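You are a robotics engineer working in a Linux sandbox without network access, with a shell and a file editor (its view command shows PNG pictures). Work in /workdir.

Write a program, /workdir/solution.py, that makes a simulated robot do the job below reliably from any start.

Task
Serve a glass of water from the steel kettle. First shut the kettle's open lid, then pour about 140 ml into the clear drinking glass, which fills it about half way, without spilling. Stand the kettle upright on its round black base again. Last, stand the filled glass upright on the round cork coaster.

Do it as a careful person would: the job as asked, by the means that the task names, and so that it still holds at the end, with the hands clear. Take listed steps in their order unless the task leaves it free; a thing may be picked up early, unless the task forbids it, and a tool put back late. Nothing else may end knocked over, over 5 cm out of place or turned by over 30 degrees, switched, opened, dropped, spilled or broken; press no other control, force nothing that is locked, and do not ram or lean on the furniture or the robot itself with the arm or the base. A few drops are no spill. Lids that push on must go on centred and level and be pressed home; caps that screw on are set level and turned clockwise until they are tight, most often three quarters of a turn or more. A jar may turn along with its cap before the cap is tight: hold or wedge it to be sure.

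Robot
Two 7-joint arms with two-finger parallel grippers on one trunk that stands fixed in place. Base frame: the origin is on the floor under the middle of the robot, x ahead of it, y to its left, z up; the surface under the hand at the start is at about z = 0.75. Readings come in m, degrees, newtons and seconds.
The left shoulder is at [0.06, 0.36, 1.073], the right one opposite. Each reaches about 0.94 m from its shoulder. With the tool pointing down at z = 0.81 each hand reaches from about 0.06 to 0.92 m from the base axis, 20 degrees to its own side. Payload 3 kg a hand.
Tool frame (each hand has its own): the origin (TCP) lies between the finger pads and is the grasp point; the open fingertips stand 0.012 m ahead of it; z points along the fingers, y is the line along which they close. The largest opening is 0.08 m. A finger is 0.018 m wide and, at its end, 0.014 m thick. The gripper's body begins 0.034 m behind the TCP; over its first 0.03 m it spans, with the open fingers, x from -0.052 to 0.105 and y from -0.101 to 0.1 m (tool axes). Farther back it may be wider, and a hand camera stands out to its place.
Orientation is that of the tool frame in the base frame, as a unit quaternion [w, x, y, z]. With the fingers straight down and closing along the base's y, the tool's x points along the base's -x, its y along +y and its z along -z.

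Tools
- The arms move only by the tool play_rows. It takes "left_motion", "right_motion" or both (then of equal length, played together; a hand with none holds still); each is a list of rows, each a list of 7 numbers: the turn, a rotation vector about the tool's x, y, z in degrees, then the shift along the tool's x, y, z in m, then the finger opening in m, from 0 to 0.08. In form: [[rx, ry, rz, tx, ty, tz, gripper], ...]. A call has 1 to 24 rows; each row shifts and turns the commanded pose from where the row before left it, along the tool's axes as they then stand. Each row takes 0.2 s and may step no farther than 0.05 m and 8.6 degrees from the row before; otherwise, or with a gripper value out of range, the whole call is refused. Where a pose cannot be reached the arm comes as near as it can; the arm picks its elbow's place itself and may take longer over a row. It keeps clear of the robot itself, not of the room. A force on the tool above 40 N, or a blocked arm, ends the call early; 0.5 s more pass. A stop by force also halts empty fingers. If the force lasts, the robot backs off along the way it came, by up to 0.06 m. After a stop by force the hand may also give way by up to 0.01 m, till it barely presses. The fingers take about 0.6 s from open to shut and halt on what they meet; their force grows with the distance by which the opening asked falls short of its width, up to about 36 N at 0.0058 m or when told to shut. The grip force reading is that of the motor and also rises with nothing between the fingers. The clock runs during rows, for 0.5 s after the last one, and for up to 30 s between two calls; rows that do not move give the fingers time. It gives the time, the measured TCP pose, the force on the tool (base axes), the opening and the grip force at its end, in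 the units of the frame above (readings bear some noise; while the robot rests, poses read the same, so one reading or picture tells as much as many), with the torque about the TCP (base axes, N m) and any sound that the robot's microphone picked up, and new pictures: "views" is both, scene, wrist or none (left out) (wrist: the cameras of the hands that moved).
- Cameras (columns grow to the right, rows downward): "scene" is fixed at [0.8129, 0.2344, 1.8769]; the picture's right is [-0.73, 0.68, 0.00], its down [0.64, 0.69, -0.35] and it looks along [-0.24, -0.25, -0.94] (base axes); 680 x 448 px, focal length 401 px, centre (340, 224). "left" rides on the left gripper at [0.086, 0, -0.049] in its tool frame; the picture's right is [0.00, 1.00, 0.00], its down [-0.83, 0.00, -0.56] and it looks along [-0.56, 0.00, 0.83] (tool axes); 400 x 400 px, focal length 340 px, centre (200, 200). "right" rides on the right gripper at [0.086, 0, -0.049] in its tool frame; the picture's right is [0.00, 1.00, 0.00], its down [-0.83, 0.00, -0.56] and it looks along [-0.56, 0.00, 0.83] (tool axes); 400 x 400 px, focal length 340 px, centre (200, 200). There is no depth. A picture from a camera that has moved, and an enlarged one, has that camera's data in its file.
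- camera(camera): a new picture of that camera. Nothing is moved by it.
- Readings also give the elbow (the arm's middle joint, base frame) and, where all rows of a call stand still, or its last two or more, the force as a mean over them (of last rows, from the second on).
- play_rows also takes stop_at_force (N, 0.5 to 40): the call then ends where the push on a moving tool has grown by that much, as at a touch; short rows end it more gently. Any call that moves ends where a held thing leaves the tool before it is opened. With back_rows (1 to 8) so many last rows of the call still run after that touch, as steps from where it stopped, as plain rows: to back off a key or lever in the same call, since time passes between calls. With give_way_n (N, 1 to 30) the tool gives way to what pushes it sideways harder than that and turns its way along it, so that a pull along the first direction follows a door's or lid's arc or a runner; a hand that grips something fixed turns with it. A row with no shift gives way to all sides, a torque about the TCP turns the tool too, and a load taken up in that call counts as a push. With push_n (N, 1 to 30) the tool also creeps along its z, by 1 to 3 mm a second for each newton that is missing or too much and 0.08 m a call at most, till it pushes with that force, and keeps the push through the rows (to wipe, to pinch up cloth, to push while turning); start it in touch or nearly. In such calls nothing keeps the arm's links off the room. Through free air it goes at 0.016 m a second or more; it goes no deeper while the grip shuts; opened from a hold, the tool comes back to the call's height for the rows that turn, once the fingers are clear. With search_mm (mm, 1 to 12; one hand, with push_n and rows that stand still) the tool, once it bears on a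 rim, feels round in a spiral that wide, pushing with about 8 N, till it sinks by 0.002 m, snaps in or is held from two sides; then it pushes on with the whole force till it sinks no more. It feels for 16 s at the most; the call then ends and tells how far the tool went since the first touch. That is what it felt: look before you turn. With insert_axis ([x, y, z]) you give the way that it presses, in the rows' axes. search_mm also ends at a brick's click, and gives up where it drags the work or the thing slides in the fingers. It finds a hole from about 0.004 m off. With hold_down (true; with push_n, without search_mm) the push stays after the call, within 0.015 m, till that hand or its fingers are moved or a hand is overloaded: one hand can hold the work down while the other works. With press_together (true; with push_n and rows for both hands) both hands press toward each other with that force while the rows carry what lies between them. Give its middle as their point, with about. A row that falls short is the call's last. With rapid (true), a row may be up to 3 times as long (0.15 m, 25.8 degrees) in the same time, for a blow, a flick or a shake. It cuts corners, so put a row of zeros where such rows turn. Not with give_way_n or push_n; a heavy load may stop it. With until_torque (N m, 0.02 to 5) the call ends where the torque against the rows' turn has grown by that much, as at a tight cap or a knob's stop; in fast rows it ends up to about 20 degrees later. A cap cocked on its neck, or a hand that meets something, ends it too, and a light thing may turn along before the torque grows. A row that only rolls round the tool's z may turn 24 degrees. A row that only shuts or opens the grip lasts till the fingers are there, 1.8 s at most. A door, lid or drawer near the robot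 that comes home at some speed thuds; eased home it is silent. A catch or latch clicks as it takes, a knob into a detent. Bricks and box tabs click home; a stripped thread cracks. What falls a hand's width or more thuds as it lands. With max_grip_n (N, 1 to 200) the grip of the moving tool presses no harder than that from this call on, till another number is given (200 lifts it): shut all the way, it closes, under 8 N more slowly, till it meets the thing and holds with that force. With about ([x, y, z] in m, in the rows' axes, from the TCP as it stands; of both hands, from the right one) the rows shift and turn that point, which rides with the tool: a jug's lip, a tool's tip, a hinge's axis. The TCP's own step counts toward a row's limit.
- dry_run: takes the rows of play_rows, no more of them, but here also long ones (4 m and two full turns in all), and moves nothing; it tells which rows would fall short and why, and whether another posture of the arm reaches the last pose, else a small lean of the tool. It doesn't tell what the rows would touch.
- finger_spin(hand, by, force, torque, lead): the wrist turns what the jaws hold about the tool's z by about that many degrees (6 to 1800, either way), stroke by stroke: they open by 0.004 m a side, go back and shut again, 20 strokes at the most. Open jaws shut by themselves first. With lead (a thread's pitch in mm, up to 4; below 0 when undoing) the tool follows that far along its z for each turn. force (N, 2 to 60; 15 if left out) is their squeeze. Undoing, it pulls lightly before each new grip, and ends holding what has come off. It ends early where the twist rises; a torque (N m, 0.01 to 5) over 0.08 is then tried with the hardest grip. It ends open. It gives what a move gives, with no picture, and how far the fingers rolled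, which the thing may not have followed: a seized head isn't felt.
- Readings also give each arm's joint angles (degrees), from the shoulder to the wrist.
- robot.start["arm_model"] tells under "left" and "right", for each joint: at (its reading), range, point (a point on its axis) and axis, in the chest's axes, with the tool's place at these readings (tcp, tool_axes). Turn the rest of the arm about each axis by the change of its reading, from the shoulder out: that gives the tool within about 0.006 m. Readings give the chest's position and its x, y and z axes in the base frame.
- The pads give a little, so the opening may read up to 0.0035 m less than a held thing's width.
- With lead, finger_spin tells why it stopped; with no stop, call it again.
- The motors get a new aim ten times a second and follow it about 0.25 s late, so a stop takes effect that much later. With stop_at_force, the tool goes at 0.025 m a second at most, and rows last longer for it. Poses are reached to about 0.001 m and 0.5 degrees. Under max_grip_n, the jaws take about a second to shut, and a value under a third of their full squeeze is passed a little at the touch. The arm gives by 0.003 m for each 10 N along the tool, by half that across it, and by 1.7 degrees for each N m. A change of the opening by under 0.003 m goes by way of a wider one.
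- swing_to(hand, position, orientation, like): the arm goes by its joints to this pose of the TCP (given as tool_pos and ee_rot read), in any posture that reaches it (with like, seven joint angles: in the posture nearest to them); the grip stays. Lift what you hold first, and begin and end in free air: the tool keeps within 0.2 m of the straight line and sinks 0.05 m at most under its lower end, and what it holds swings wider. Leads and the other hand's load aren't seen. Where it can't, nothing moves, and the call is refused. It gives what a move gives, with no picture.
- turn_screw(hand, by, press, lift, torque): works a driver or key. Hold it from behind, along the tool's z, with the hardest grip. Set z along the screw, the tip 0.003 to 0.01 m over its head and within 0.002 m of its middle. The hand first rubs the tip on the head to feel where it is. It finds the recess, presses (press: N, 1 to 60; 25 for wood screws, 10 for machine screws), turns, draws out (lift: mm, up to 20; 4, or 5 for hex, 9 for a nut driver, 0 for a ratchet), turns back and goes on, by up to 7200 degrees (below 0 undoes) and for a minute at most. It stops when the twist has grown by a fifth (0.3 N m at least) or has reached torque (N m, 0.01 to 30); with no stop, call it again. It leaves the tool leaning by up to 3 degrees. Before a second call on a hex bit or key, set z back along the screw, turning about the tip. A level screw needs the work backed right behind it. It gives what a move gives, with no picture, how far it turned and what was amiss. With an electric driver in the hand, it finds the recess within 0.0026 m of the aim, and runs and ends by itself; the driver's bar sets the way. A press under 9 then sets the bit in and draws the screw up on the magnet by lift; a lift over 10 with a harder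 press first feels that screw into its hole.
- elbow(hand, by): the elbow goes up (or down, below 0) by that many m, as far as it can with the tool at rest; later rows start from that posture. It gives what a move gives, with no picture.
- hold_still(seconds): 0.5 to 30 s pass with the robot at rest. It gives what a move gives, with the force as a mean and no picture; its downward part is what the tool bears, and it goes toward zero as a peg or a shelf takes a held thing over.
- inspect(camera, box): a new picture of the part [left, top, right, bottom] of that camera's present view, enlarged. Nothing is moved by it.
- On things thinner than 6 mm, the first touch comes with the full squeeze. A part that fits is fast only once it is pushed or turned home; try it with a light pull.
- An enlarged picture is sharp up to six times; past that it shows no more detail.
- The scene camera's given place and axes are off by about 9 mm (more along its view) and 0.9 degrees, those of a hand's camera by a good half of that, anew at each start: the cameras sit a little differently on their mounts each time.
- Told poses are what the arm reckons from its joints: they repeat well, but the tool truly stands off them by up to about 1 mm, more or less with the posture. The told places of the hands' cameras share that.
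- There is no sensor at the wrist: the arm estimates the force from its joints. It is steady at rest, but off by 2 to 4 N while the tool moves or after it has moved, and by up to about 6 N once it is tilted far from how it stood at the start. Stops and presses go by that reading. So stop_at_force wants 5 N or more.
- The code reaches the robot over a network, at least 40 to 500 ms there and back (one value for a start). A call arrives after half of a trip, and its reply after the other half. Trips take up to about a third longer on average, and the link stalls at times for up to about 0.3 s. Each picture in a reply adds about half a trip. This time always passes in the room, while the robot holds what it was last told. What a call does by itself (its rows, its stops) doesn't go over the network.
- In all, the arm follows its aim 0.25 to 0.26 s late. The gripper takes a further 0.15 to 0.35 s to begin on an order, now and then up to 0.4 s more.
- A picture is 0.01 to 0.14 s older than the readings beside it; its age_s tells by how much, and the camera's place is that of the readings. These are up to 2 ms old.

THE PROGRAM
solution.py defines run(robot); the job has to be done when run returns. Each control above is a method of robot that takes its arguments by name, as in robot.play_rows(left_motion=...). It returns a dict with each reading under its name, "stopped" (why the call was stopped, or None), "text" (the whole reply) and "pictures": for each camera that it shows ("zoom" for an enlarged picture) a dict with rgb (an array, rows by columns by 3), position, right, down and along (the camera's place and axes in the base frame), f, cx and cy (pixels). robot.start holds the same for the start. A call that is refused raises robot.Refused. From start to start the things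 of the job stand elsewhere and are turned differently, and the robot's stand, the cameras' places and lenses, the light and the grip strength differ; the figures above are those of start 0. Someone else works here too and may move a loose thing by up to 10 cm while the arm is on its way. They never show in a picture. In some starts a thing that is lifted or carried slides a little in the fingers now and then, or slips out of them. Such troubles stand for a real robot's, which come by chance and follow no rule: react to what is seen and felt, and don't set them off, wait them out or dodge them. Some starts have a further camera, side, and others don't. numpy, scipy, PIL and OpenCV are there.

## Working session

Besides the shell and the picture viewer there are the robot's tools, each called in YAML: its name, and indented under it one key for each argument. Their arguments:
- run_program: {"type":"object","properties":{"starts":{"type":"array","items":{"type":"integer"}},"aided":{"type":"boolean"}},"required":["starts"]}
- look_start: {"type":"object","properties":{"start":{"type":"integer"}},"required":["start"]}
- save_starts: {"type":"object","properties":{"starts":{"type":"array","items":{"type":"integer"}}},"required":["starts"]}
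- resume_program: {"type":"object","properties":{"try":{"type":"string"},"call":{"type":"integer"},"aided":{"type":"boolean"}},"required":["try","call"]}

Start 0 reads:
t: 0.0
left_tool_pos: [0.5633, 0.2818, 1.2251]
left_ee_rot: [0.0, 0.0, 1.0, 0.0]
left_force: [0.0, 0.0, 0.0]
left_ft_torque: [0.0, 0.0, 0.0]
left_grip_width: 0.0799
left_grip_force: 0.1
left_joint angles: [3.4, -9.4, 5.0, 106.6, 0.8, 82.8, 8.2]
left_elbow: [0.0891, 0.3512, 1.398]
right_tool_pos: [0.5782, -0.1716, 1.1804]
right_ee_rot: [0.0, 0.0, 1.0, 0.0]
right_force: [0.0, 0.0, 0.0]
right_ft_torque: [0.0, 0.0, 0.0]
right_grip_width: 0.0799
right_grip_force: 0.1
right_joint angles: [15.0, -2.2, 4.9, 104.9, 0.2, 77.2, 19.9]
right_elbow: [0.126, -0.335, 1.3919]
chest position: [-0.0, 0.0, 1.0732]
chest axes: [[1.0, -0.0002, 0.0], [0.0002, 1.0, 0.0], [0.0, 0.0, 1.0]]
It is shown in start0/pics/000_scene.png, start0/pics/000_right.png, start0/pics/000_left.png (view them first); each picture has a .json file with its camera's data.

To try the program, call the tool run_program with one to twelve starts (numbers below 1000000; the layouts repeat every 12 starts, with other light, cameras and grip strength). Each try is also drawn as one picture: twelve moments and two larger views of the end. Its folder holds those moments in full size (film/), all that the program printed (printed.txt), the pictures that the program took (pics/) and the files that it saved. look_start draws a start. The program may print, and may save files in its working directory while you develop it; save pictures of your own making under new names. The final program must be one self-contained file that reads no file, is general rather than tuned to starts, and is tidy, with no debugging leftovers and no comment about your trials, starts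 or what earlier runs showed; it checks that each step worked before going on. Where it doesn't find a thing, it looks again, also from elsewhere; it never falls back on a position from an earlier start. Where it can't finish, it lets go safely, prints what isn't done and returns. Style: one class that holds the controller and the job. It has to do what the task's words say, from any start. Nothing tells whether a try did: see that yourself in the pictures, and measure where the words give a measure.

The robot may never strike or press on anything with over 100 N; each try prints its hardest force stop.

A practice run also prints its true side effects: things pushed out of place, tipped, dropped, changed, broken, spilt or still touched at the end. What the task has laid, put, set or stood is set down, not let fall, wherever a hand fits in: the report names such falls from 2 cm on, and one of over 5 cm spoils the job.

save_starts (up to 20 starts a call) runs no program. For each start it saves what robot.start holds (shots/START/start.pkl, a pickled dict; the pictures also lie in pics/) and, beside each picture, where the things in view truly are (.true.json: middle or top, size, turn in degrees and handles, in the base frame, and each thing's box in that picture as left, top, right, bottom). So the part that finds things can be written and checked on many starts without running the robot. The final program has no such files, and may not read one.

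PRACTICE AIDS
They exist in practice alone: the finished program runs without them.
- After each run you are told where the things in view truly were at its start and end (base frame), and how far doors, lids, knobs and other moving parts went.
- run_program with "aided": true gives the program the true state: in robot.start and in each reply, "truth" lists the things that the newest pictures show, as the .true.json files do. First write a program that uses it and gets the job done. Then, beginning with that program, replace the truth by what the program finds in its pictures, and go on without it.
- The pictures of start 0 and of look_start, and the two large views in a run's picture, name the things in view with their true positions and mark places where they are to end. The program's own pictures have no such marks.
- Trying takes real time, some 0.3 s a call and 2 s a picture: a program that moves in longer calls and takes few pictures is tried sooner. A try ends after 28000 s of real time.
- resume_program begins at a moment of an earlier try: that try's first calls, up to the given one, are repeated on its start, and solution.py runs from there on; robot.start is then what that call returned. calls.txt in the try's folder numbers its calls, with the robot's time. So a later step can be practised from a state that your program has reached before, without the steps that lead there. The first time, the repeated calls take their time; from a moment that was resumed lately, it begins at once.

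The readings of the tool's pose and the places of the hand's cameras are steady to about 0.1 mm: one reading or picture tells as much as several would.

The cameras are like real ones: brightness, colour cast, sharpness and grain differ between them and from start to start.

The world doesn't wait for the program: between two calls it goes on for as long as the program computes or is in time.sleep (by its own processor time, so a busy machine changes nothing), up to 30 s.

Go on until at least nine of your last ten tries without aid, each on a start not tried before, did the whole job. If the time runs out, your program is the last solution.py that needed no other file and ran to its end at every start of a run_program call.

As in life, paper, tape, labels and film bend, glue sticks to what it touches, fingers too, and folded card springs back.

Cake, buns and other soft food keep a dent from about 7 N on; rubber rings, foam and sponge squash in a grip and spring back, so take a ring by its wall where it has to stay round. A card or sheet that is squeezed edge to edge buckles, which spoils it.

```bash
cd /workdir; ls -laR . | head -50; cat start0/pics/*.json; nproc; python3 -c "import cv2, scipy, numpy; print(cv2.__version__, scipy.__version__, numpy.__version__)"
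```

```text
.:
total 16
drwxr-xr-x  4 agent agent 4096 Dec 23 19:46 .
drwxr-xr-x 22 root  root  4096 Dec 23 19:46 ..
drwxr-xr-x  2 agent agent 4096 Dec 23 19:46 pics
drwxr-xr-x  3 agent agent 4096 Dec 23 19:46 start0

./pics:
total 8
drwxr-xr-x 2 agent agent 4096 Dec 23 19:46 .
drwxr-xr-x 4 agent agent 4096 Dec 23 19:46 ..

./start0:
total 12
drwxr-xr-x 3 agent agent 4096 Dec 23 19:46 .
drwxr-xr-x 4 agent agent 4096 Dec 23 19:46 ..
drwxr-xr-x 2 agent agent 4096 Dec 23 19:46 pics

./start0/pics:
total 936
drwxr-xr-x 2 agent agent   4096 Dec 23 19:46 .
drwxr-xr-x 3 agent agent   4096 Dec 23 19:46 ..
-rw-r--r-- 1 agent agent    196 Jan  1  1970 000_left.json
-rw-r--r-- 1 agent agent 193813 Jan  1  1970 000_left.png
-rw-r--r-- 1 agent agent    196 Jan  1  1970 000_right.json
-rw-r--r-- 1 agent agent 232215 Jan  1  1970 000_right.png
-rw-r--r-- 1 agent agent    198 Jan  1  1970 000_scene.json
-rw-r--r-- 1 agent agent 505666 Jan  1  1970 000_scene.png
{"position": [0.4775, 0.2815, 1.273], "right": [0.0008, 1.0, -0.0011], "down": [0.8265, -0.0001, 0.5628], "along": [0.5628, -0.0014, -0.8265], "f": 339.6, "cx": 200.0, "cy": 200.0, "age_s": 0.127}{"position": [0.4914, -0.1711, 1.2296], "right": [0.0004, 1.0, -0.0009], "down": [0.8266, 0.0001, 0.5628], "along": [0.5628, -0.001, -0.8266], "f": 339.6, "cx": 200.0, "cy": 200.0, "age_s": 0.124}{"position": [0.8129, 0.2344, 1.8769], "right": [-0.7316, 0.6817, 0.0], "down": [0.6397, 0.6865, -0.3457], "along": [-0.2357, -0.2529, -0.9383], "f": 401.0, "cx": 340.0, "cy": 224.0, "age_s": 0.109}2
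4.12.0 1.16.1 2.3.5
```

View /workdir/start0/pics/000_scene.png

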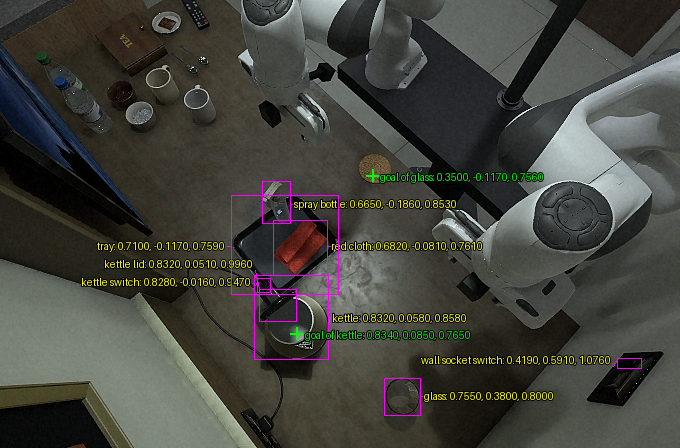

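View /workdir/start0/pics/000_right.png

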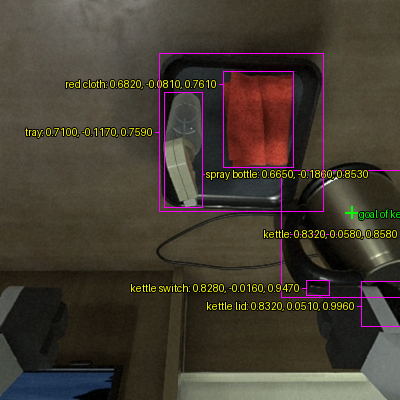

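View /workdir/start0/pics/000_left.png

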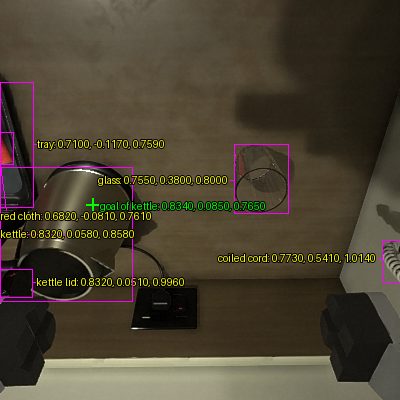

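save_starts:
  starts: [0,1,2,3,4,5,6,7,8,9,10,11,12,13,14,15,16,17,18,19]

```text
shots/0: start.pkl, pics/000_scene.true.json, pics/000_right.true.json, pics/000_left.true.json
shots/1: start.pkl, pics/000_scene.true.json, pics/000_right.true.json, pics/000_left.true.json, pics/000_side.true.json
shots/2: start.pkl, pics/000_scene.true.json, pics/000_right.true.json, pics/000_left.true.json
shots/3: start.pkl, pics/000_scene.true.json, pics/000_right.true.json, pics/000_left.true.json, pics/000_side.true.json
shots/4: start.pkl, pics/000_scene.true.json, pics/000_right.true.json, pics/000_left.true.json
shots/5: start.pkl, pics/000_scene.true.json, pics/000_right.true.json, pics/000_left.true.json, pics/000_side.true.json
shots/6: start.pkl, pics/000_scene.true.json, pics/000_right.true.json, pics/000_left.true.json, pics/000_side.true.json
shots/7: start.pkl, pics/000_scene.true.json, pics/000_right.true.json, pics/000_left.true.json, pics/000_side.true.json
shots/8: start.pkl, pics/000_scene.true.json, pics/000_right.true.json, pics/000_left.true.json, pics/000_side.true.json
shots/9: start.pkl, pics/000_scene.true.json, pics/000_right.true.json, pics/000_left.true.json
shots/10: start.pkl, pics/000_scene.true.json, pics/000_right.true.json, pics/000_left.true.json
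shots/11: start.pkl, pics/000_scene.true.json, pics/000_right.true.json, pics/000_left.true.json, pics/000_side.true.json
shots/12: start.pkl, pics/000_scene.true.json, pics/000_right.true.json, pics/000_left.true.json
shots/13: start.pkl, pics/000_scene.true.json, pics/000_right.true.json, pics/000_left.true.json, pics/000_side.true.json
shots/14: start.pkl, pics/000_scene.true.json, pics/000_right.true.json, pics/000_left.true.json
shots/15: start.pkl, pics/000_scene.true.json, pics/000_right.true.json, pics/000_left.true.json, pics/000_side.true.json
shots/16: start.pkl, pics/000_scene.true.json, pics/000_right.true.json, pics/000_left.true.json, pics/000_side.true.json
shots/17: start.pkl, pics/000_scene.true.json, pics/000_right.true.json, pics/000_left.true.json, pics/000_side.true.json
shots/18: start.pkl, pics/000_scene.true.json, pics/000_right.true.json, pics/000_left.true.json
shots/19: start.pkl, pics/000_scene.true.json, pics/000_right.true.json, pics/000_left.true.json, pics/000_side.true.json
```

look_start:
  start: 1

```text
t: 0.0
left_tool_pos: [0.4728, 0.2467, 1.1432]
left_ee_rot: [-0.001, -0.002, 1.0, 0.0]
left_force: [0.0, 0.0, 0.0]
left_ft_torque: [0.0, 0.0, 0.0]
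left_grip_width: 0.08
left_grip_force: 0.0
left_joint angles: [6.0, -23.7, 8.1, 132.2, 3.4, 71.4, 12.6]
left_elbow: [0.007, 0.3539, 1.3952]
right_tool_pos: [0.5282, -0.1481, 1.2144]
right_ee_rot: [0.0, 0.002, 1.0, 0.0]
right_force: [0.0, 0.0, 0.0]
right_ft_torque: [0.0, 0.0, 0.0]
right_grip_width: 0.08
right_grip_force: 0.0
right_joint angles: [18.7, -8.7, 5.2, 107.4, 0.8, 81.3, 23.9]
right_elbow: [0.0892, -0.3421, 1.398]
chest position: [-0.0001, 0.0002, 1.073]
chest axes: [[1.0, -0.0002, 0.0], [0.0002, 1.0, 0.0], [0.0, 0.0, 1.0]]
pictures: runs/002_start1/pics/000_scene.png, runs/002_start1/pics/000_right.png, runs/002_start1/pics/000_left.png, runs/002_start1/pics/000_side.png
```

```bash
cd /workdir; ls shots/0 shots/0/pics; cat shots/0/pics/000_scene.true.json; echo; python3 -c "
import pickle
d=pickle.load(open('shots/1/start.pkl','rb'))
for k,v in d.items():
    if k=='pictures':
        for c,p in v.items():
            print(c,{a:(b if a!='rgb' else b.shape) for a,b in p.items()})
    else: print(k,repr(v))
"
```

```text
shots/0:
pics
start.pkl

shots/0/pics:
000_left.json
000_left.png
000_left.true.json
000_right.json
000_right.png
000_right.true.json
000_scene.json
000_scene.png
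000_scene.true.json
{"time_s": 0.0, "things": [{"name": "kettle lid", "centre": [0.832, 0.051, 0.996], "handles": [[0.831, 0.044, 0.998]], "moves": "turns", "axis": [1.0, -0.05, 0.0], "pivot": [0.831, 0.036, 0.949], "now": 79.9, "shut_open": [0.0, 80.0], "box": [259, 289, 296, 321]}, {"name": "kettle", "centre": [0.832, 0.058, 0.858], "size": [0.211, 0.156, 0.185], "yaw": -93.0, "tilt": 0, "foot_top_z": [0.765, 0.95], "handles": [[0.827, -0.036, 0.877]], "box": [254, 275, 328, 359]}, {"name": "glass", "centre": [0.755, 0.38, 0.8], "size": [0.08, 0.078, 0.1], "yaw": 98.0, "tilt": 0, "foot_top_z": [0.75, 0.85], "box": [384, 378, 420, 415]}, {"name": "coaster", "top": [0.35, -0.117, 0.756], "size": [0.08, 0.08], "yaw": 128.0}, {"name": "wall socket switch", "centre": [0.419, 0.591, 1.076], "handles": [[0.419, 0.584, 1.063]], "moves": "turns", "axis": [1.0, 0.0, 0.0], "pivot": [0.419, 0.591, 1.076], "now": 0.0, "shut_open": [0.0, 14.0], "box": [617, 358, 641, 368]}, {"name": "kettle switch", "centre": [0.828, -0.016, 0.947], "handles": [[0.828, -0.027, 0.951]], "moves": "turns", "axis": [1.0, -0.05, 0.0], "pivot": [0.829, -0.003, 0.953], "now": 0.0, "shut_open": [0.0, 14.0], "box": [257, 278, 270, 292]}, {"name": "spray bottle", "centre": [0.665, -0.186, 0.853], "size": [0.067, 0.043, 0.199], "yaw": -165.0, "tilt": 0, "foot_top_z": [0.754, 0.953], "box": [262, 181, 290, 223]}, {"name": "coiled cord", "centre": [0.773, 0.541, 1.014], "corners": [[0.789, 0.562, 1.083], [0.764, 0.564, 1.012], [0.763, 0.517, 1.028], [0.78, 0.515, 0.986]], "top_z": 1.108}, {"name": "red cloth", "centre": [0.682, -0.081, 0.761], "corners": [[0.758, -0.114, 0.756], [0.748, -0.029, 0.759], [0.614, -0.044, 0.766], [0.609, -0.124, 0.757]], "top_z": 0.78, "own_corners": [[0.625, -0.136, 0.756], [0.609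, -0.124, 0.757], [0.744, -0.121, 0.759], [0.758, -0.114, 0.756]], "lies_open": 0.43, "box": [273, 220, 327, 275]}, {"name": "tray", "centre": [0.71, -0.117, 0.759], "size": [0.216, 0.24, 0.019], "yaw": -93.0, "tilt": 0, "foot_top_z": [0.75, 0.769], "box": [231, 195, 338, 294]}]}
stopped None
text 't: 0.0\nleft_tool_pos: [0.4728, 0.2467, 1.1432]\nleft_ee_rot: [-0.001, -0.002, 1.0, 0.0]\nleft_force: [0.0, 0.0, 0.0]\nleft_ft_torque: [0.0, 0.0, 0.0]\nleft_grip_width: 0.08\nleft_grip_force: 0.0\nleft_joint angles: [6.0, -23.7, 8.1, 132.2, 3.4, 71.4, 12.6]\nleft_elbow: [0.007, 0.3539, 1.3952]\nright_tool_pos: [0.5282, -0.1481, 1.2144]\nright_ee_rot: [0.0, 0.002, 1.0, 0.0]\nright_force: [0.0, 0.0, 0.0]\nright_ft_torque: [0.0, 0.0, 0.0]\nright_grip_width: 0.08\nright_grip_force: 0.0\nright_joint angles: [18.7, -8.7, 5.2, 107.4, 0.8, 81.3, 23.9]\nright_elbow: [0.0892, -0.3421, 1.398]\nchest position: [-0.0001, 0.0002, 1.073]\nchest axes: [[1.0, -0.0002, 0.0], [0.0002, 1.0, 0.0], [0.0, 0.0, 1.0]]'
t 0.0
left_tool_pos [0.4728, 0.2467, 1.1432]
left_ee_rot [-0.001, -0.002, 1.0, 0.0]
left_force [0.0, 0.0, 0.0]
left_ft_torque [0.0, 0.0, 0.0]
left_grip_width 0.08
left_grip_force 0.0
left_joint angles [6.0, -23.7, 8.1, 132.2, 3.4, 71.4, 12.6]
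left_elbow [0.007, 0.3539, 1.3952]
right_tool_pos [0.5282, -0.1481, 1.2144]
right_ee_rot [0.0, 0.002, 1.0, 0.0]
right_force [0.0, 0.0, 0.0]
right_ft_torque [0.0, 0.0, 0.0]
right_grip_width 0.08
right_grip_force 0.0
right_joint angles [18.7, -8.7, 5.2, 107.4, 0.8, 81.3, 23.9]
right_elbow [0.0892, -0.3421, 1.398]
chest position [-0.0001, 0.0002, 1.073]
chest axes [[1.0, -0.0002, 0.0], [0.0002, 1.0, 0.0], [0.0, 0.0, 1.0]]
scene {'position': array([0.3901, 0.0071, 1.8603]), 'right': array([ 0.3999, -0.9166,  0.    ]), 'down': array([-0.8935, -0.3898, -0.2231]), 'along': array([ 0.2045,  0.0892, -0.9748]), 'f': 425.5, 'cx': 340.0, 'cy': 224.0, 'age_s': 0.102, 'rgb': (448, 680, 3)}
right {'position': array([ 0.4425, -0.148 ,  1.2637]), 'right': array([ 5.1e-03,  1.0e+00, -4.0e-04]), 'down': array([ 0.8266, -0.004 ,  0.5627]), 'along': array([ 0.5627, -0.0032, -0.8267]), 'f': 339.6, 'cx': 200.0, 'cy': 200.0, 'age_s': 0.095, 'rgb': (400, 400, 3)}
left {'position': array([0.387 , 0.2472, 1.1913]), 'right': array([-0.002 ,  1.    , -0.0015]), 'down': array([0.8273, 0.0025, 0.5618]), 'along': array([ 5.618e-01, -1.000e-04, -8.273e-01]), 'f': 339.6, 'cx': 200.0, 'cy': 200.0, 'age_s': 0.087, 'rgb': (400, 400, 3)}
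side {'position': array([0.8863, 0.2966, 2.1566]), 'right': array([-0.787 ,  0.6169,  0.    ]), 'down': array([ 0.593 ,  0.7565, -0.2756]), 'along': array([-0.17  , -0.2169, -0.9613]), 'f': 593.5, 'cx': 216.0, 'cy': 216.0, 'age_s': 0.096, 'rgb': (432, 432, 3)}
arm_model {'left': {'at': [6.01, -23.7, 8.09, 132.18, 3.45, 71.41, 12.55], 'range': [[-164.0, 164.0], [-99.0, 99.0], [-164.0, 164.0], [6.0, 174.0], [-164.0, 164.0], [-33.0, 179.0], [-209.0, 119.0]], 'point': [[0.06, 0.36, 0.0], [0.06, 0.36, 0.0], [-0.0663, 0.3733, 0.2893], [0.0068, 0.3539, 0.3222], [0.387, 0.2658, 0.2773], [0.387, 0.2658, 0.2773], [0.4728, 0.247, 0.1702]], 'axis': [[0.0, 0.0, -1.0], [0.1047, 0.9945, 0.0], [0.3998, -0.0421, -0.9157], [0.2318, 0.9711, 0.0566], [-0.9256, 0.2023, 0.32], [0.2134, 0.977, -0.0004], [0.0013, 0.0001, 1.0]], 'slides': [False, False, False, False, False, False, False], 'tcp': [0.4727, 0.247, 0.0702], 'tool_axes': [[-1.0, -0.004, 0.0013], [-0.004, 1.0, -0.0001], [-0.0013, -0.0001, -1.0]]}, 'right': {'at': [18.7, -8.72, 5.2, 107.36, 0.83, 81.31, 23.89], 'range': [[-164.0, 164.0], [-99.0, 99.0], [-164.0, 164.0], [6.0, 174.0], [-164.0, 164.0], [-33.0, 179.0], [-209.0, 119.0]], 'point': [[0.06, -0.36, 0.0], [0.06, -0.36, 0.0], [0.0146, -0.3754, 0.3123], [0.0891, -0.3422, 0.3248], [0.4476, -0.1835, 0.3484], [0.4476, -0.1835, 0.3484], [0.5282, -0.148, 0.2414]], 'axis': [[0.0, 0.0, 1.0], [-0.3207, 0.9472, 0.0], [-0.1436, -0.0486, 0.9884], [-0.4042, 0.9146, -0.0137], [0.905, 0.3977, -0.1509], [-0.4022, 0.9155, 0.0006], [-0.0001, 0.0006, -1.0]], 'slides': [False, False, False, False, False, False, False], 'tcp': [0.5282, -0.1479, 0.1414], 'tool_axes': [[-1.0, 0.003, 0.0001], [0.003, 1.0, 0.0006], [-0.0001, 0.0006, -1.0]]}}
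```

View /workdir/runs/002_start1/pics/000_scene.png

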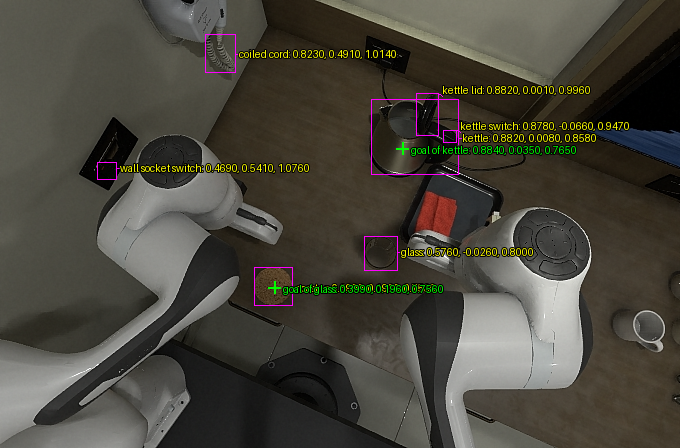

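View /workdir/runs/002_start1/pics/000_side.png

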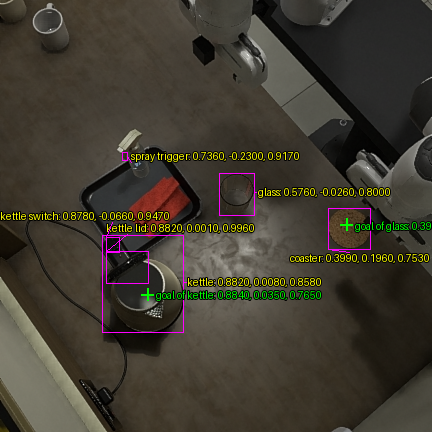

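```bash
cd /workdir; cat > tab.py <<'E'
import json,glob,pickle,sys
import numpy as np
def truth(s):
    T={}
    for f in sorted(glob.glob(f'shots/{s}/pics/*.true.json')):
        for t in json.load(open(f))['things']:
            T.setdefault(t['name'],t)
    return T
if __name__=='__main__':
  names=set()
  for s in sorted(int(x.split('/')[1]) for x in glob.glob('shots/*')):
    T=truth(s); names|=set(T)
    d=pickle.load(open(f'shots/{s}/start.pkl','rb'))
    print('---',s, 'L',d['left_tool_pos'],'R',d['right_tool_pos'],'chest',d['chest position'],'scene',d['pictures']['scene']['position'],d['pictures']['scene']['f'],d['pictures']['scene']['rgb'].shape,d['pictures']['left']['f'],d['pictures']['left']['rgb'].shape, 'side' in d['pictures'])
    for n in ['kettle','kettle lid','glass','coaster','tray','spray bottle','wall socket switch']:
        if n in T:
            print('  ',n,{k:v for k,v in T[n].items() if k not in('name','box','moves','shut_open')})
  print(names)
E
python3 tab.py
```

```text
--- 0 L [0.5633, 0.2818, 1.2251] R [0.5782, -0.1716, 1.1804] chest [-0.0, 0.0, 1.0732] scene [0.8129 0.2344 1.8769] 401.0 (448, 680, 3) 339.6 (400, 400, 3) False
   kettle {'centre': [0.832, 0.058, 0.858], 'size': [0.211, 0.156, 0.185], 'yaw': -93.0, 'tilt': 0, 'foot_top_z': [0.765, 0.95], 'handles': [[0.827, -0.036, 0.877]]}
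   kettle lid {'centre': [0.832, 0.051, 0.996], 'handles': [[0.831, 0.044, 0.998]], 'axis': [1.0, -0.05, 0.0], 'pivot': [0.831, 0.036, 0.949], 'now': 79.9}
   glass {'centre': [0.755, 0.38, 0.8], 'size': [0.08, 0.078, 0.1], 'yaw': 98.0, 'tilt': 0, 'foot_top_z': [0.75, 0.85]}
   coaster {'top': [0.35, -0.117, 0.756], 'size': [0.08, 0.08], 'yaw': 128.0}
   tray {'centre': [0.71, -0.117, 0.759], 'size': [0.216, 0.24, 0.019], 'yaw': -93.0, 'tilt': 0, 'foot_top_z': [0.75, 0.769]}
   spray bottle {'centre': [0.665, -0.186, 0.853], 'size': [0.067, 0.043, 0.199], 'yaw': -165.0, 'tilt': 0, 'foot_top_z': [0.754, 0.953]}
   wall socket switch {'centre': [0.419, 0.591, 1.076], 'handles': [[0.419, 0.584, 1.063]], 'axis': [1.0, 0.0, 0.0], 'pivot': [0.419, 0.591, 1.076], 'now': 0.0}
--- 1 L [0.4728, 0.2467, 1.1432] R [0.5282, -0.1481, 1.2144] chest [-0.0001, 0.0002, 1.073] scene [0.3901 0.0071 1.8603] 425.5 (448, 680, 3) 339.6 (400, 400, 3) True
   kettle {'centre': [0.882, 0.008, 0.858], 'size': [0.211, 0.156, 0.185], 'yaw': -93.0, 'tilt': 0, 'foot_top_z': [0.765, 0.95], 'handles': [[0.877, -0.086, 0.877]]}
   kettle lid {'centre': [0.882, 0.001, 0.996], 'handles': [[0.881, -0.006, 0.998]], 'axis': [1.0, -0.05, 0.0], 'pivot': [0.881, -0.014, 0.949], 'now': 79.9}
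   glass {'centre': [0.576, -0.026, 0.8], 'size': [0.08, 0.078, 0.1], 'yaw': 12.0, 'tilt': 0, 'foot_top_z': [0.75, 0.85]}
   coaster {'top': [0.399, 0.196, 0.756], 'size': [0.08, 0.08], 'yaw': -74.0}
   wall socket switch {'centre': [0.469, 0.541, 1.076], 'handles': [[0.469, 0.534, 1.063]], 'axis': [1.0, 0.0, 0.0], 'pivot': [0.469, 0.541, 1.076], 'now': 0.0}
--- 2 L [0.5149, 0.4189, 1.1985] R [0.6739, -0.1208, 1.1305] chest [0.0001, 0.0001, 1.0729] scene [0.7626 0.1594 1.8206] 462.2 (448, 680, 3) 339.6 (400, 400, 3) False
   kettle {'centre': [0.832, 0.058, 0.858], 'size': [0.211, 0.156, 0.185], 'yaw': -93.0, 'tilt': 0, 'foot_top_z': [0.765, 0.95], 'handles': [[0.827, -0.036, 0.877]]}
   kettle lid {'centre': [0.832, 0.051, 0.996], 'handles': [[0.831, 0.044, 0.998]], 'axis': [1.0, -0.05, 0.0], 'pivot': [0.831, 0.037, 0.949], 'now': 79.9}
   glass {'centre': [0.577, 0.441, 0.8], 'size': [0.08, 0.078, 0.1], 'yaw': 5.0, 'tilt': 0, 'foot_top_z': [0.75, 0.85]}
   coaster {'top': [0.519, 0.217, 0.756], 'size': [0.08, 0.08], 'yaw': -155.0}
   tray {'centre': [0.71, -0.117, 0.759], 'size': [0.216, 0.24, 0.019], 'yaw': -93.0, 'tilt': 0, 'foot_top_z': [0.75, 0.769]}
   spray bottle {'centre': [0.665, -0.186, 0.853], 'size': [0.067, 0.043, 0.199], 'yaw': -165.0, 'tilt': 0, 'foot_top_z': [0.754, 0.953]}
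--- 3 L [0.4851, 0.3558, 1.1804] R [0.6134, -0.1139, 1.1378] chest [0.0, -0.0, 1.073] scene [0.7145 0.1881 1.8741] 554.8 (448, 680, 3) 339.6 (400, 400, 3) True
   kettle {'centre': [0.782, 0.008, 0.858], 'size': [0.211, 0.156, 0.185], 'yaw': -93.0, 'tilt': 0, 'foot_top_z': [0.765, 0.95], 'handles': [[0.777, -0.086, 0.877]]}
   kettle lid {'centre': [0.782, 0.001, 0.996], 'handles': [[0.781, -0.006, 0.998]], 'axis': [1.0, -0.05, 0.0], 'pivot': [0.781, -0.014, 0.949], 'now': 79.9}
   glass {'centre': [0.503, 0.398, 0.8], 'size': [0.08, 0.078, 0.1], 'yaw': 148.0, 'tilt': 0, 'foot_top_z': [0.75, 0.85]}
   coaster {'top': [0.367, 0.161, 0.756], 'size': [0.08, 0.08], 'yaw': 43.0}
   tray {'centre': [0.66, -0.167, 0.759], 'size': [0.216, 0.24, 0.019], 'yaw': -93.0, 'tilt': 0, 'foot_top_z': [0.75, 0.769]}
   spray bottle {'centre': [0.615, -0.236, 0.853], 'size': [0.067, 0.043, 0.199], 'yaw': -165.0, 'tilt': 0, 'foot_top_z': [0.754, 0.953]}
   wall socket switch {'centre': [0.369, 0.541, 1.076], 'handles': [[0.369, 0.534, 1.063]], 'axis': [1.0, 0.0, 0.0], 'pivot': [0.369, 0.541, 1.076], 'now': 0.0}
--- 4 L [0.4986, 0.2353, 1.1992] R [0.6679, -0.1495, 1.1937] chest [0.0002, 0.0002, 1.0733] scene [ 0.5054 -0.115   1.8617] 564.8 (448, 680, 3) 339.6 (400, 400, 3) False
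   kettle {'centre': [0.832, 0.008, 0.858], 'size': [0.211, 0.156, 0.185], 'yaw': -93.0, 'tilt': 0, 'foot_top_z': [0.765, 0.95], 'handles': [[0.827, -0.086, 0.877]]}
   kettle lid {'centre': [0.832, 0.001, 0.996], 'handles': [[0.831, -0.006, 0.998]], 'axis': [1.0, -0.05, 0.0], 'pivot': [0.831, -0.014, 0.949], 'now': 79.9}
   glass {'centre': [0.46, 0.268, 0.8], 'size': [0.08, 0.078, 0.1], 'yaw': 42.0, 'tilt': 0, 'foot_top_z': [0.75, 0.85]}
   coaster {'top': [0.362, 0.011, 0.756], 'size': [0.08, 0.08], 'yaw': -163.0}
   tray {'centre': [0.71, -0.167, 0.759], 'size': [0.216, 0.24, 0.019], 'yaw': -93.0, 'tilt': 0, 'foot_top_z': [0.75, 0.769]}
   spray bottle {'centre': [0.665, -0.236, 0.853], 'size': [0.067, 0.043, 0.199], 'yaw': -165.0, 'tilt': 0, 'foot_top_z': [0.754, 0.953]}
--- 5 L [0.5155, 0.172, 1.178] R [0.5104, -0.2474, 1.1638] chest [0.0001, -0.0, 1.0731] scene [0.8027 0.3908 1.6937] 602.2 (448, 680, 3) 339.6 (400, 400, 3) True
   kettle {'centre': [0.882, 0.008, 0.858], 'size': [0.211, 0.156, 0.185], 'yaw': -93.0, 'tilt': 0, 'foot_top_z': [0.765, 0.95], 'handles': [[0.877, -0.086, 0.877]]}
   kettle lid {'centre': [0.882, 0.001, 0.996], 'handles': [[0.881, -0.006, 0.998]], 'axis': [1.0, -0.05, 0.0], 'pivot': [0.881, -0.014, 0.949], 'now': 79.9}
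   glass {'centre': [0.496, 0.009, 0.8], 'size': [0.08, 0.078, 0.1], 'yaw': 168.0, 'tilt': 0, 'foot_top_z': [0.75, 0.85]}
   coaster {'top': [0.462, -0.205, 0.756], 'size': [0.08, 0.08], 'yaw': 145.0}
   spray bottle {'centre': [0.715, -0.236, 0.853], 'size': [0.067, 0.043, 0.199], 'yaw': -165.0, 'tilt': 0, 'foot_top_z': [0.754, 0.953]}
--- 6 L [0.5698, 0.3612, 1.152] R [0.4947, -0.1389, 1.1835] chest [-0.0, 0.0, 1.0728] scene [0.1657 0.2114 2.2038] 615.4 (448, 680, 3) 339.6 (400, 400, 3) True
   kettle {'centre': [0.882, 0.008, 0.858], 'size': [0.211, 0.156, 0.185], 'yaw': -93.0, 'tilt': 0, 'foot_top_z': [0.765, 0.95], 'handles': [[0.877, -0.086, 0.877]]}
   kettle lid {'centre': [0.882, 0.001, 0.996], 'handles': [[0.881, -0.006, 0.998]], 'axis': [1.0, -0.05, 0.0], 'pivot': [0.881, -0.014, 0.949], 'now': 79.9}
   glass {'centre': [0.432, 0.281, 0.8], 'size': [0.08, 0.078, 0.1], 'yaw': -147.0, 'tilt': 0, 'foot_top_z': [0.75, 0.85]}
   coaster {'top': [0.39, -0.136, 0.756], 'size': [0.08, 0.08], 'yaw': -9.0}
   spray bottle {'centre': [0.715, -0.236, 0.853], 'size': [0.067, 0.043, 0.199], 'yaw': -165.0, 'tilt': 0, 'foot_top_z': [0.754, 0.953]}
   wall socket switch {'centre': [0.469, 0.541, 1.076], 'handles': [[0.469, 0.534, 1.063]], 'axis': [1.0, 0.0, 0.0], 'pivot': [0.469, 0.541, 1.076], 'now': 0.0}
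--- 7 L [0.5435, 0.2394, 1.2354] R [0.4776, -0.2257, 1.1634] chest [-0.0001, -0.0003, 1.0729] scene [0.8051 0.1234 1.8187] 475.2 (448, 680, 3) 339.6 (400, 400, 3) True
   kettle {'centre': [0.832, 0.008, 0.858], 'size': [0.211, 0.156, 0.185], 'yaw': -93.0, 'tilt': 0, 'foot_top_z': [0.765, 0.95], 'handles': [[0.827, -0.086, 0.877]]}
   kettle lid {'centre': [0.832, 0.001, 0.996], 'handles': [[0.831, -0.006, 0.998]], 'axis': [1.0, -0.05, 0.0], 'pivot': [0.831, -0.014, 0.949], 'now': 79.9}
   glass {'centre': [0.464, 0.186, 0.8], 'size': [0.08, 0.078, 0.1], 'yaw': 104.0, 'tilt': 0, 'foot_top_z': [0.75, 0.85]}
   coaster {'top': [0.432, -0.272, 0.756], 'size': [0.08, 0.08], 'yaw': -36.0}
   spray bottle {'centre': [0.665, -0.236, 0.853], 'size': [0.067, 0.043, 0.199], 'yaw': -165.0, 'tilt': 0, 'foot_top_z': [0.754, 0.953]}
--- 8 L [0.4451, 0.2743, 1.1983] R [0.5474, -0.1616, 1.2078] chest [-0.0, -0.0002, 1.0728] scene [0.2778 0.2186 2.166 ] 615.4 (448, 680, 3) 339.6 (400, 400, 3) True
   kettle {'centre': [0.832, 0.008, 0.858], 'size': [0.211, 0.156, 0.185], 'yaw': -93.0, 'tilt': 0, 'foot_top_z': [0.765, 0.95], 'handles': [[0.827, -0.086, 0.877]]}
   kettle lid {'centre': [0.832, 0.001, 0.996], 'handles': [[0.831, -0.006, 0.998]], 'axis': [1.0, -0.05, 0.0], 'pivot': [0.831, -0.014, 0.949], 'now': 79.9}
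   glass {'centre': [0.755, 0.3, 0.8], 'size': [0.08, 0.078, 0.1], 'yaw': 35.0, 'tilt': 0, 'foot_top_z': [0.75, 0.85]}
   coaster {'top': [0.464, -0.107, 0.756], 'size': [0.08, 0.08], 'yaw': 115.0}
   spray bottle {'centre': [0.665, -0.236, 0.853], 'size': [0.067, 0.043, 0.199], 'yaw': -165.0, 'tilt': 0, 'foot_top_z': [0.754, 0.953]}
--- 9 L [0.5162, 0.2946, 1.2273] R [0.5849, -0.1508, 1.1595] chest [-0.0002, 0.0001, 1.073] scene [0.462  0.1726 1.8857] 614.4 (448, 680, 3) 339.6 (400, 400, 3) False
   kettle {'centre': [0.832, 0.008, 0.858], 'size': [0.211, 0.156, 0.185], 'yaw': -93.0, 'tilt': 0, 'foot_top_z': [0.765, 0.95], 'handles': [[0.827, -0.086, 0.877]]}
   kettle lid {'centre': [0.832, 0.001, 0.996], 'handles': [[0.831, -0.006, 0.998]], 'axis': [1.0, -0.05, 0.0], 'pivot': [0.831, -0.014, 0.949], 'now': 79.9}
   glass {'centre': [0.712, 0.269, 0.8], 'size': [0.08, 0.078, 0.1], 'yaw': -56.0, 'tilt': 0, 'foot_top_z': [0.75, 0.85]}
   coaster {'top': [0.348, 0.093, 0.756], 'size': [0.08, 0.08], 'yaw': 0.0}
   tray {'centre': [0.71, -0.167, 0.759], 'size': [0.216, 0.24, 0.019], 'yaw': -93.0, 'tilt': 0, 'foot_top_z': [0.75, 0.769]}
   spray bottle {'centre': [0.665, -0.236, 0.853], 'size': [0.067, 0.043, 0.199], 'yaw': -165.0, 'tilt': 0, 'foot_top_z': [0.754, 0.953]}
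--- 10 L [0.5762, 0.3965, 1.1719] R [0.622, -0.1863, 1.2061] chest [-0.0, 0.0001, 1.0729] scene [0.6798 0.1361 1.8216] 615.4 (448, 680, 3) 339.6 (400, 400, 3) False
   kettle {'centre': [0.832, 0.008, 0.858], 'size': [0.211, 0.156, 0.185], 'yaw': -93.0, 'tilt': 0, 'foot_top_z': [0.765, 0.95], 'handles': [[0.827, -0.086, 0.877]]}
   kettle lid {'centre': [0.832, 0.001, 0.996], 'handles': [[0.831, -0.006, 0.998]], 'axis': [1.0, -0.05, 0.0], 'pivot': [0.831, -0.013, 0.949], 'now': 79.9}
   glass {'centre': [0.499, 0.256, 0.8], 'size': [0.08, 0.078, 0.1], 'yaw': -149.0, 'tilt': 0, 'foot_top_z': [0.75, 0.85]}
   coaster {'top': [0.515, 0.104, 0.756], 'size': [0.08, 0.08], 'yaw': -66.0}
   spray bottle {'centre': [0.665, -0.236, 0.853], 'size': [0.067, 0.043, 0.199], 'yaw': -165.0, 'tilt': 0, 'foot_top_z': [0.754, 0.953]}
--- 11 L [0.4565, 0.3344, 1.1765] R [0.4744, -0.1023, 1.1941] chest [-0.0, 0.0, 1.0729] scene [0.7823 0.1325 1.8893] 426.1 (448, 680, 3) 339.6 (400, 400, 3) True
   kettle {'centre': [0.832, 0.008, 0.858], 'size': [0.211, 0.156, 0.185], 'yaw': -93.0, 'tilt': 0, 'foot_top_z': [0.765, 0.95], 'handles': [[0.827, -0.086, 0.877]]}
   kettle lid {'centre': [0.832, 0.001, 0.996], 'handles': [[0.831, -0.006, 0.998]], 'axis': [1.0, -0.05, 0.0], 'pivot': [0.831, -0.014, 0.949], 'now': 79.9}
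   glass {'centre': [0.639, 0.432, 0.8], 'size': [0.08, 0.078, 0.1], 'yaw': -120.0, 'tilt': 0, 'foot_top_z': [0.75, 0.85]}
   coaster {'top': [0.39, 0.104, 0.756], 'size': [0.08, 0.08], 'yaw': 172.0}
   wall socket switch {'centre': [0.419, 0.541, 1.076], 'handles': [[0.419, 0.534, 1.063]], 'axis': [1.0, 0.0, 0.0], 'pivot': [0.419, 0.541, 1.076], 'now': 0.0}
--- 12 L [0.5348, 0.3159, 1.1563] R [0.6313, -0.1797, 1.1564] chest [0.0001, 0.0, 1.0729] scene [0.6297 0.2569 1.915 ] 405.3 (448, 680, 3) 339.6 (400, 400, 3) False
   kettle {'centre': [0.832, 0.058, 0.858], 'size': [0.211, 0.156, 0.185], 'yaw': -93.0, 'tilt': 0, 'foot_top_z': [0.765, 0.95], 'handles': [[0.827, -0.036, 0.877]]}
   kettle lid {'centre': [0.832, 0.051, 0.996], 'handles': [[0.831, 0.044, 0.998]], 'axis': [1.0, -0.05, 0.0], 'pivot': [0.831, 0.036, 0.949], 'now': 79.9}
   glass {'centre': [0.755, 0.38, 0.8], 'size': [0.08, 0.078, 0.1], 'yaw': 98.0, 'tilt': 0, 'foot_top_z': [0.75, 0.85]}
   coaster {'top': [0.35, -0.117, 0.756], 'size': [0.08, 0.08], 'yaw': 128.0}
   tray {'centre': [0.71, -0.117, 0.759], 'size': [0.216, 0.24, 0.019], 'yaw': -93.0, 'tilt': 0, 'foot_top_z': [0.75, 0.769]}
   spray bottle {'centre': [0.665, -0.186, 0.853], 'size': [0.067, 0.043, 0.199], 'yaw': -165.0, 'tilt': 0, 'foot_top_z': [0.754, 0.953]}
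--- 13 L [0.4973, 0.2335, 1.1564] R [0.5193, -0.2015, 1.1623] chest [0.0, -0.0, 1.0731] scene [0.4458 0.0233 1.8722] 425.7 (448, 680, 3) 339.6 (400, 400, 3) True
   kettle {'centre': [0.882, 0.008, 0.858], 'size': [0.211, 0.156, 0.185], 'yaw': -93.0, 'tilt': 0, 'foot_top_z': [0.765, 0.95], 'handles': [[0.877, -0.086, 0.877]]}
   kettle lid {'centre': [0.882, 0.001, 0.996], 'handles': [[0.881, -0.006, 0.998]], 'axis': [1.0, -0.05, 0.0], 'pivot': [0.881, -0.014, 0.949], 'now': 79.9}
   glass {'centre': [0.576, -0.026, 0.8], 'size': [0.08, 0.078, 0.1], 'yaw': 12.0, 'tilt': 0, 'foot_top_z': [0.75, 0.85]}
   coaster {'top': [0.399, 0.196, 0.756], 'size': [0.08, 0.08], 'yaw': -74.0}
   spray bottle {'centre': [0.715, -0.236, 0.853], 'size': [0.067, 0.043, 0.199], 'yaw': -165.0, 'tilt': 0, 'foot_top_z': [0.754, 0.953]}
   wall socket switch {'centre': [0.469, 0.541, 1.076], 'handles': [[0.469, 0.534, 1.063]], 'axis': [1.0, 0.0, 0.0], 'pivot': [0.469, 0.541, 1.076], 'now': 0.0}
--- 14 L [0.4382, 0.3536, 1.132] R [0.6605, -0.129, 1.1792] chest [-0.0001, 0.0, 1.073] scene [0.5348 0.1878 1.8331] 433.4 (448, 680, 3) 339.6 (400, 400, 3) False
   kettle {'centre': [0.832, 0.058, 0.858], 'size': [0.211, 0.156, 0.185], 'yaw': -93.0, 'tilt': 0, 'foot_top_z': [0.765, 0.95], 'handles': [[0.827, -0.036, 0.877]]}
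   kettle lid {'centre': [0.832, 0.051, 0.996], 'handles': [[0.831, 0.044, 0.998]], 'axis': [1.0, -0.05, 0.0], 'pivot': [0.831, 0.036, 0.949], 'now': 79.9}
   glass {'centre': [0.577, 0.441, 0.8], 'size': [0.08, 0.078, 0.1], 'yaw': 5.0, 'tilt': 0, 'foot_top_z': [0.75, 0.85]}
   coaster {'top': [0.519, 0.217, 0.756], 'size': [0.08, 0.08], 'yaw': -156.0}
   tray {'centre': [0.71, -0.117, 0.759], 'size': [0.216, 0.24, 0.019], 'yaw': -93.0, 'tilt': 0, 'foot_top_z': [0.75, 0.769]}
   spray bottle {'centre': [0.665, -0.186, 0.853], 'size': [0.067, 0.043, 0.199], 'yaw': -165.0, 'tilt': 0, 'foot_top_z': [0.754, 0.953]}
   wall socket switch {'centre': [0.419, 0.591, 1.076], 'handles': [[0.419, 0.584, 1.063]], 'axis': [1.0, 0.0, 0.0], 'pivot': [0.419, 0.591, 1.076], 'now': 0.0}
--- 15 L [0.5088, 0.3477, 1.2253] R [0.585, -0.1635, 1.2374] chest [-0.0, -0.0, 1.073] scene [ 0.301  -0.1542  2.1854] 615.4 (448, 680, 3) 339.6 (400, 400, 3) True
   kettle {'centre': [0.782, 0.008, 0.858], 'size': [0.211, 0.156, 0.185], 'yaw': -93.0, 'tilt': 0, 'foot_top_z': [0.765, 0.95], 'handles': [[0.777, -0.086, 0.877]]}
   kettle lid {'centre': [0.782, 0.001, 0.996], 'handles': [[0.781, -0.006, 0.998]], 'axis': [1.0, -0.05, 0.0], 'pivot': [0.781, -0.014, 0.949], 'now': 79.9}
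   glass {'centre': [0.503, 0.398, 0.8], 'size': [0.08, 0.078, 0.1], 'yaw': 148.0, 'tilt': 0, 'foot_top_z': [0.75, 0.85]}
   coaster {'top': [0.367, 0.161, 0.756], 'size': [0.08, 0.08], 'yaw': 43.0}
   spray bottle {'centre': [0.615, -0.236, 0.853], 'size': [0.067, 0.043, 0.199], 'yaw': -165.0, 'tilt': 0, 'foot_top_z': [0.754, 0.953]}
   wall socket switch {'centre': [0.369, 0.541, 1.076], 'handles': [[0.369, 0.534, 1.063]], 'axis': [1.0, 0.0, 0.0], 'pivot': [0.369, 0.541, 1.076], 'now': 0.0}
--- 16 L [0.5901, 0.3295, 1.2006] R [0.5863, -0.2238, 1.1715] chest [-0.0002, -0.0, 1.073] scene [0.7792 0.1561 1.824 ] 546.1 (448, 680, 3) 339.6 (400, 400, 3) True
   kettle {'centre': [0.832, 0.008, 0.858], 'size': [0.211, 0.156, 0.185], 'yaw': -93.0, 'tilt': 0, 'foot_top_z': [0.765, 0.95], 'handles': [[0.827, -0.086, 0.877]]}
   kettle lid {'centre': [0.832, 0.001, 0.996], 'handles': [[0.831, -0.006, 0.998]], 'axis': [1.0, -0.05, 0.0], 'pivot': [0.831, -0.013, 0.949], 'now': 79.9}
   glass {'centre': [0.46, 0.268, 0.8], 'size': [0.08, 0.078, 0.1], 'yaw': 42.0, 'tilt': 0, 'foot_top_z': [0.75, 0.85]}
   coaster {'top': [0.362, 0.011, 0.756], 'size': [0.08, 0.08], 'yaw': -163.0}
   tray {'centre': [0.71, -0.167, 0.759], 'size': [0.216, 0.24, 0.019], 'yaw': -93.0, 'tilt': 0, 'foot_top_z': [0.75, 0.769]}
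   spray bottle {'centre': [0.665, -0.236, 0.853], 'size': [0.067, 0.043, 0.199], 'yaw': -165.0, 'tilt': 0, 'foot_top_z': [0.754, 0.953]}
--- 17 L [0.5371, 0.1676, 1.1447] R [0.5497, -0.2386, 1.207] chest [0.0002, -0.0, 1.0729] scene [0.8445 0.3979 1.6724] 569.5 (448, 680, 3) 339.6 (400, 400, 3) True
   kettle {'centre': [0.882, 0.008, 0.858], 'size': [0.211, 0.156, 0.185], 'yaw': -93.0, 'tilt': 0, 'foot_top_z': [0.765, 0.95], 'handles': [[0.877, -0.086, 0.877]]}
   kettle lid {'centre': [0.882, 0.001, 0.996], 'handles': [[0.881, -0.006, 0.998]], 'axis': [1.0, -0.05, 0.0], 'pivot': [0.881, -0.014, 0.949], 'now': 79.9}
   glass {'centre': [0.496, 0.009, 0.8], 'size': [0.08, 0.078, 0.1], 'yaw': 168.0, 'tilt': 0, 'foot_top_z': [0.75, 0.85]}
   coaster {'top': [0.462, -0.205, 0.756], 'size': [0.08, 0.08], 'yaw': 145.0}
   spray bottle {'centre': [0.715, -0.236, 0.853], 'size': [0.067, 0.043, 0.199], 'yaw': -165.0, 'tilt': 0, 'foot_top_z': [0.754, 0.953]}
--- 18 L [0.4475, 0.2589, 1.231] R [0.5601, -0.1232, 1.167] chest [0.0001, 0.0, 1.0728] scene [0.601  0.1399 1.9105] 582.5 (448, 680, 3) 339.6 (400, 400, 3) False
   kettle {'centre': [0.882, 0.008, 0.858], 'size': [0.211, 0.156, 0.185], 'yaw': -93.0, 'tilt': 0, 'foot_top_z': [0.765, 0.95], 'handles': [[0.877, -0.086, 0.877]]}
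   kettle lid {'centre': [0.882, 0.001, 0.996], 'handles': [[0.881, -0.006, 0.998]], 'axis': [1.0, -0.05, 0.0], 'pivot': [0.881, -0.014, 0.949], 'now': 79.9}
   glass {'centre': [0.432, 0.281, 0.8], 'size': [0.08, 0.078, 0.1], 'yaw': -147.0, 'tilt': 0, 'foot_top_z': [0.75, 0.85]}
   coaster {'top': [0.39, -0.136, 0.756], 'size': [0.08, 0.08], 'yaw': -9.0}
   spray bottle {'centre': [0.715, -0.236, 0.853], 'size': [0.067, 0.043, 0.199], 'yaw': -165.0, 'tilt': 0, 'foot_top_z': [0.754, 0.953]}
--- 19 L [0.4924, 0.2196, 1.1651] R [0.6127, -0.2594, 1.2269] chest [0.0, -0.0001, 1.0728] scene [0.9012 0.3233 1.7068] 556.4 (448, 680, 3) 339.6 (400, 400, 3) True
   kettle {'centre': [0.832, 0.008, 0.858], 'size': [0.211, 0.156, 0.185], 'yaw': -93.0, 'tilt': 0, 'foot_top_z': [0.765, 0.95], 'handles': [[0.827, -0.086, 0.877]]}
   kettle lid {'centre': [0.832, 0.001, 0.996], 'handles': [[0.831, -0.006, 0.998]], 'axis': [1.0, -0.05, 0.0], 'pivot': [0.831, -0.014, 0.949], 'now': 79.9}
   glass {'centre': [0.464, 0.186, 0.8], 'size': [0.08, 0.078, 0.1], 'yaw': 104.0, 'tilt': 0, 'foot_top_z': [0.75, 0.85]}
   coaster {'top': [0.432, -0.272, 0.756], 'size': [0.08, 0.08], 'yaw': -36.0}
   spray bottle {'centre': [0.665, -0.236, 0.853], 'size': [0.067, 0.043, 0.199], 'yaw': -165.0, 'tilt': 0, 'foot_top_z': [0.754, 0.953]}
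{'kettle', 'coiled cord', 'spray bottle', 'hair dryer lead', 'glass', 'hair dryer switch', 'kettle lid', 'red cloth', 'spray trigger', 'kettle switch', 'wall socket switch', 'hair dryer plug', 'tray', 'coaster', 'hair dryer', 'kettle base'}
```

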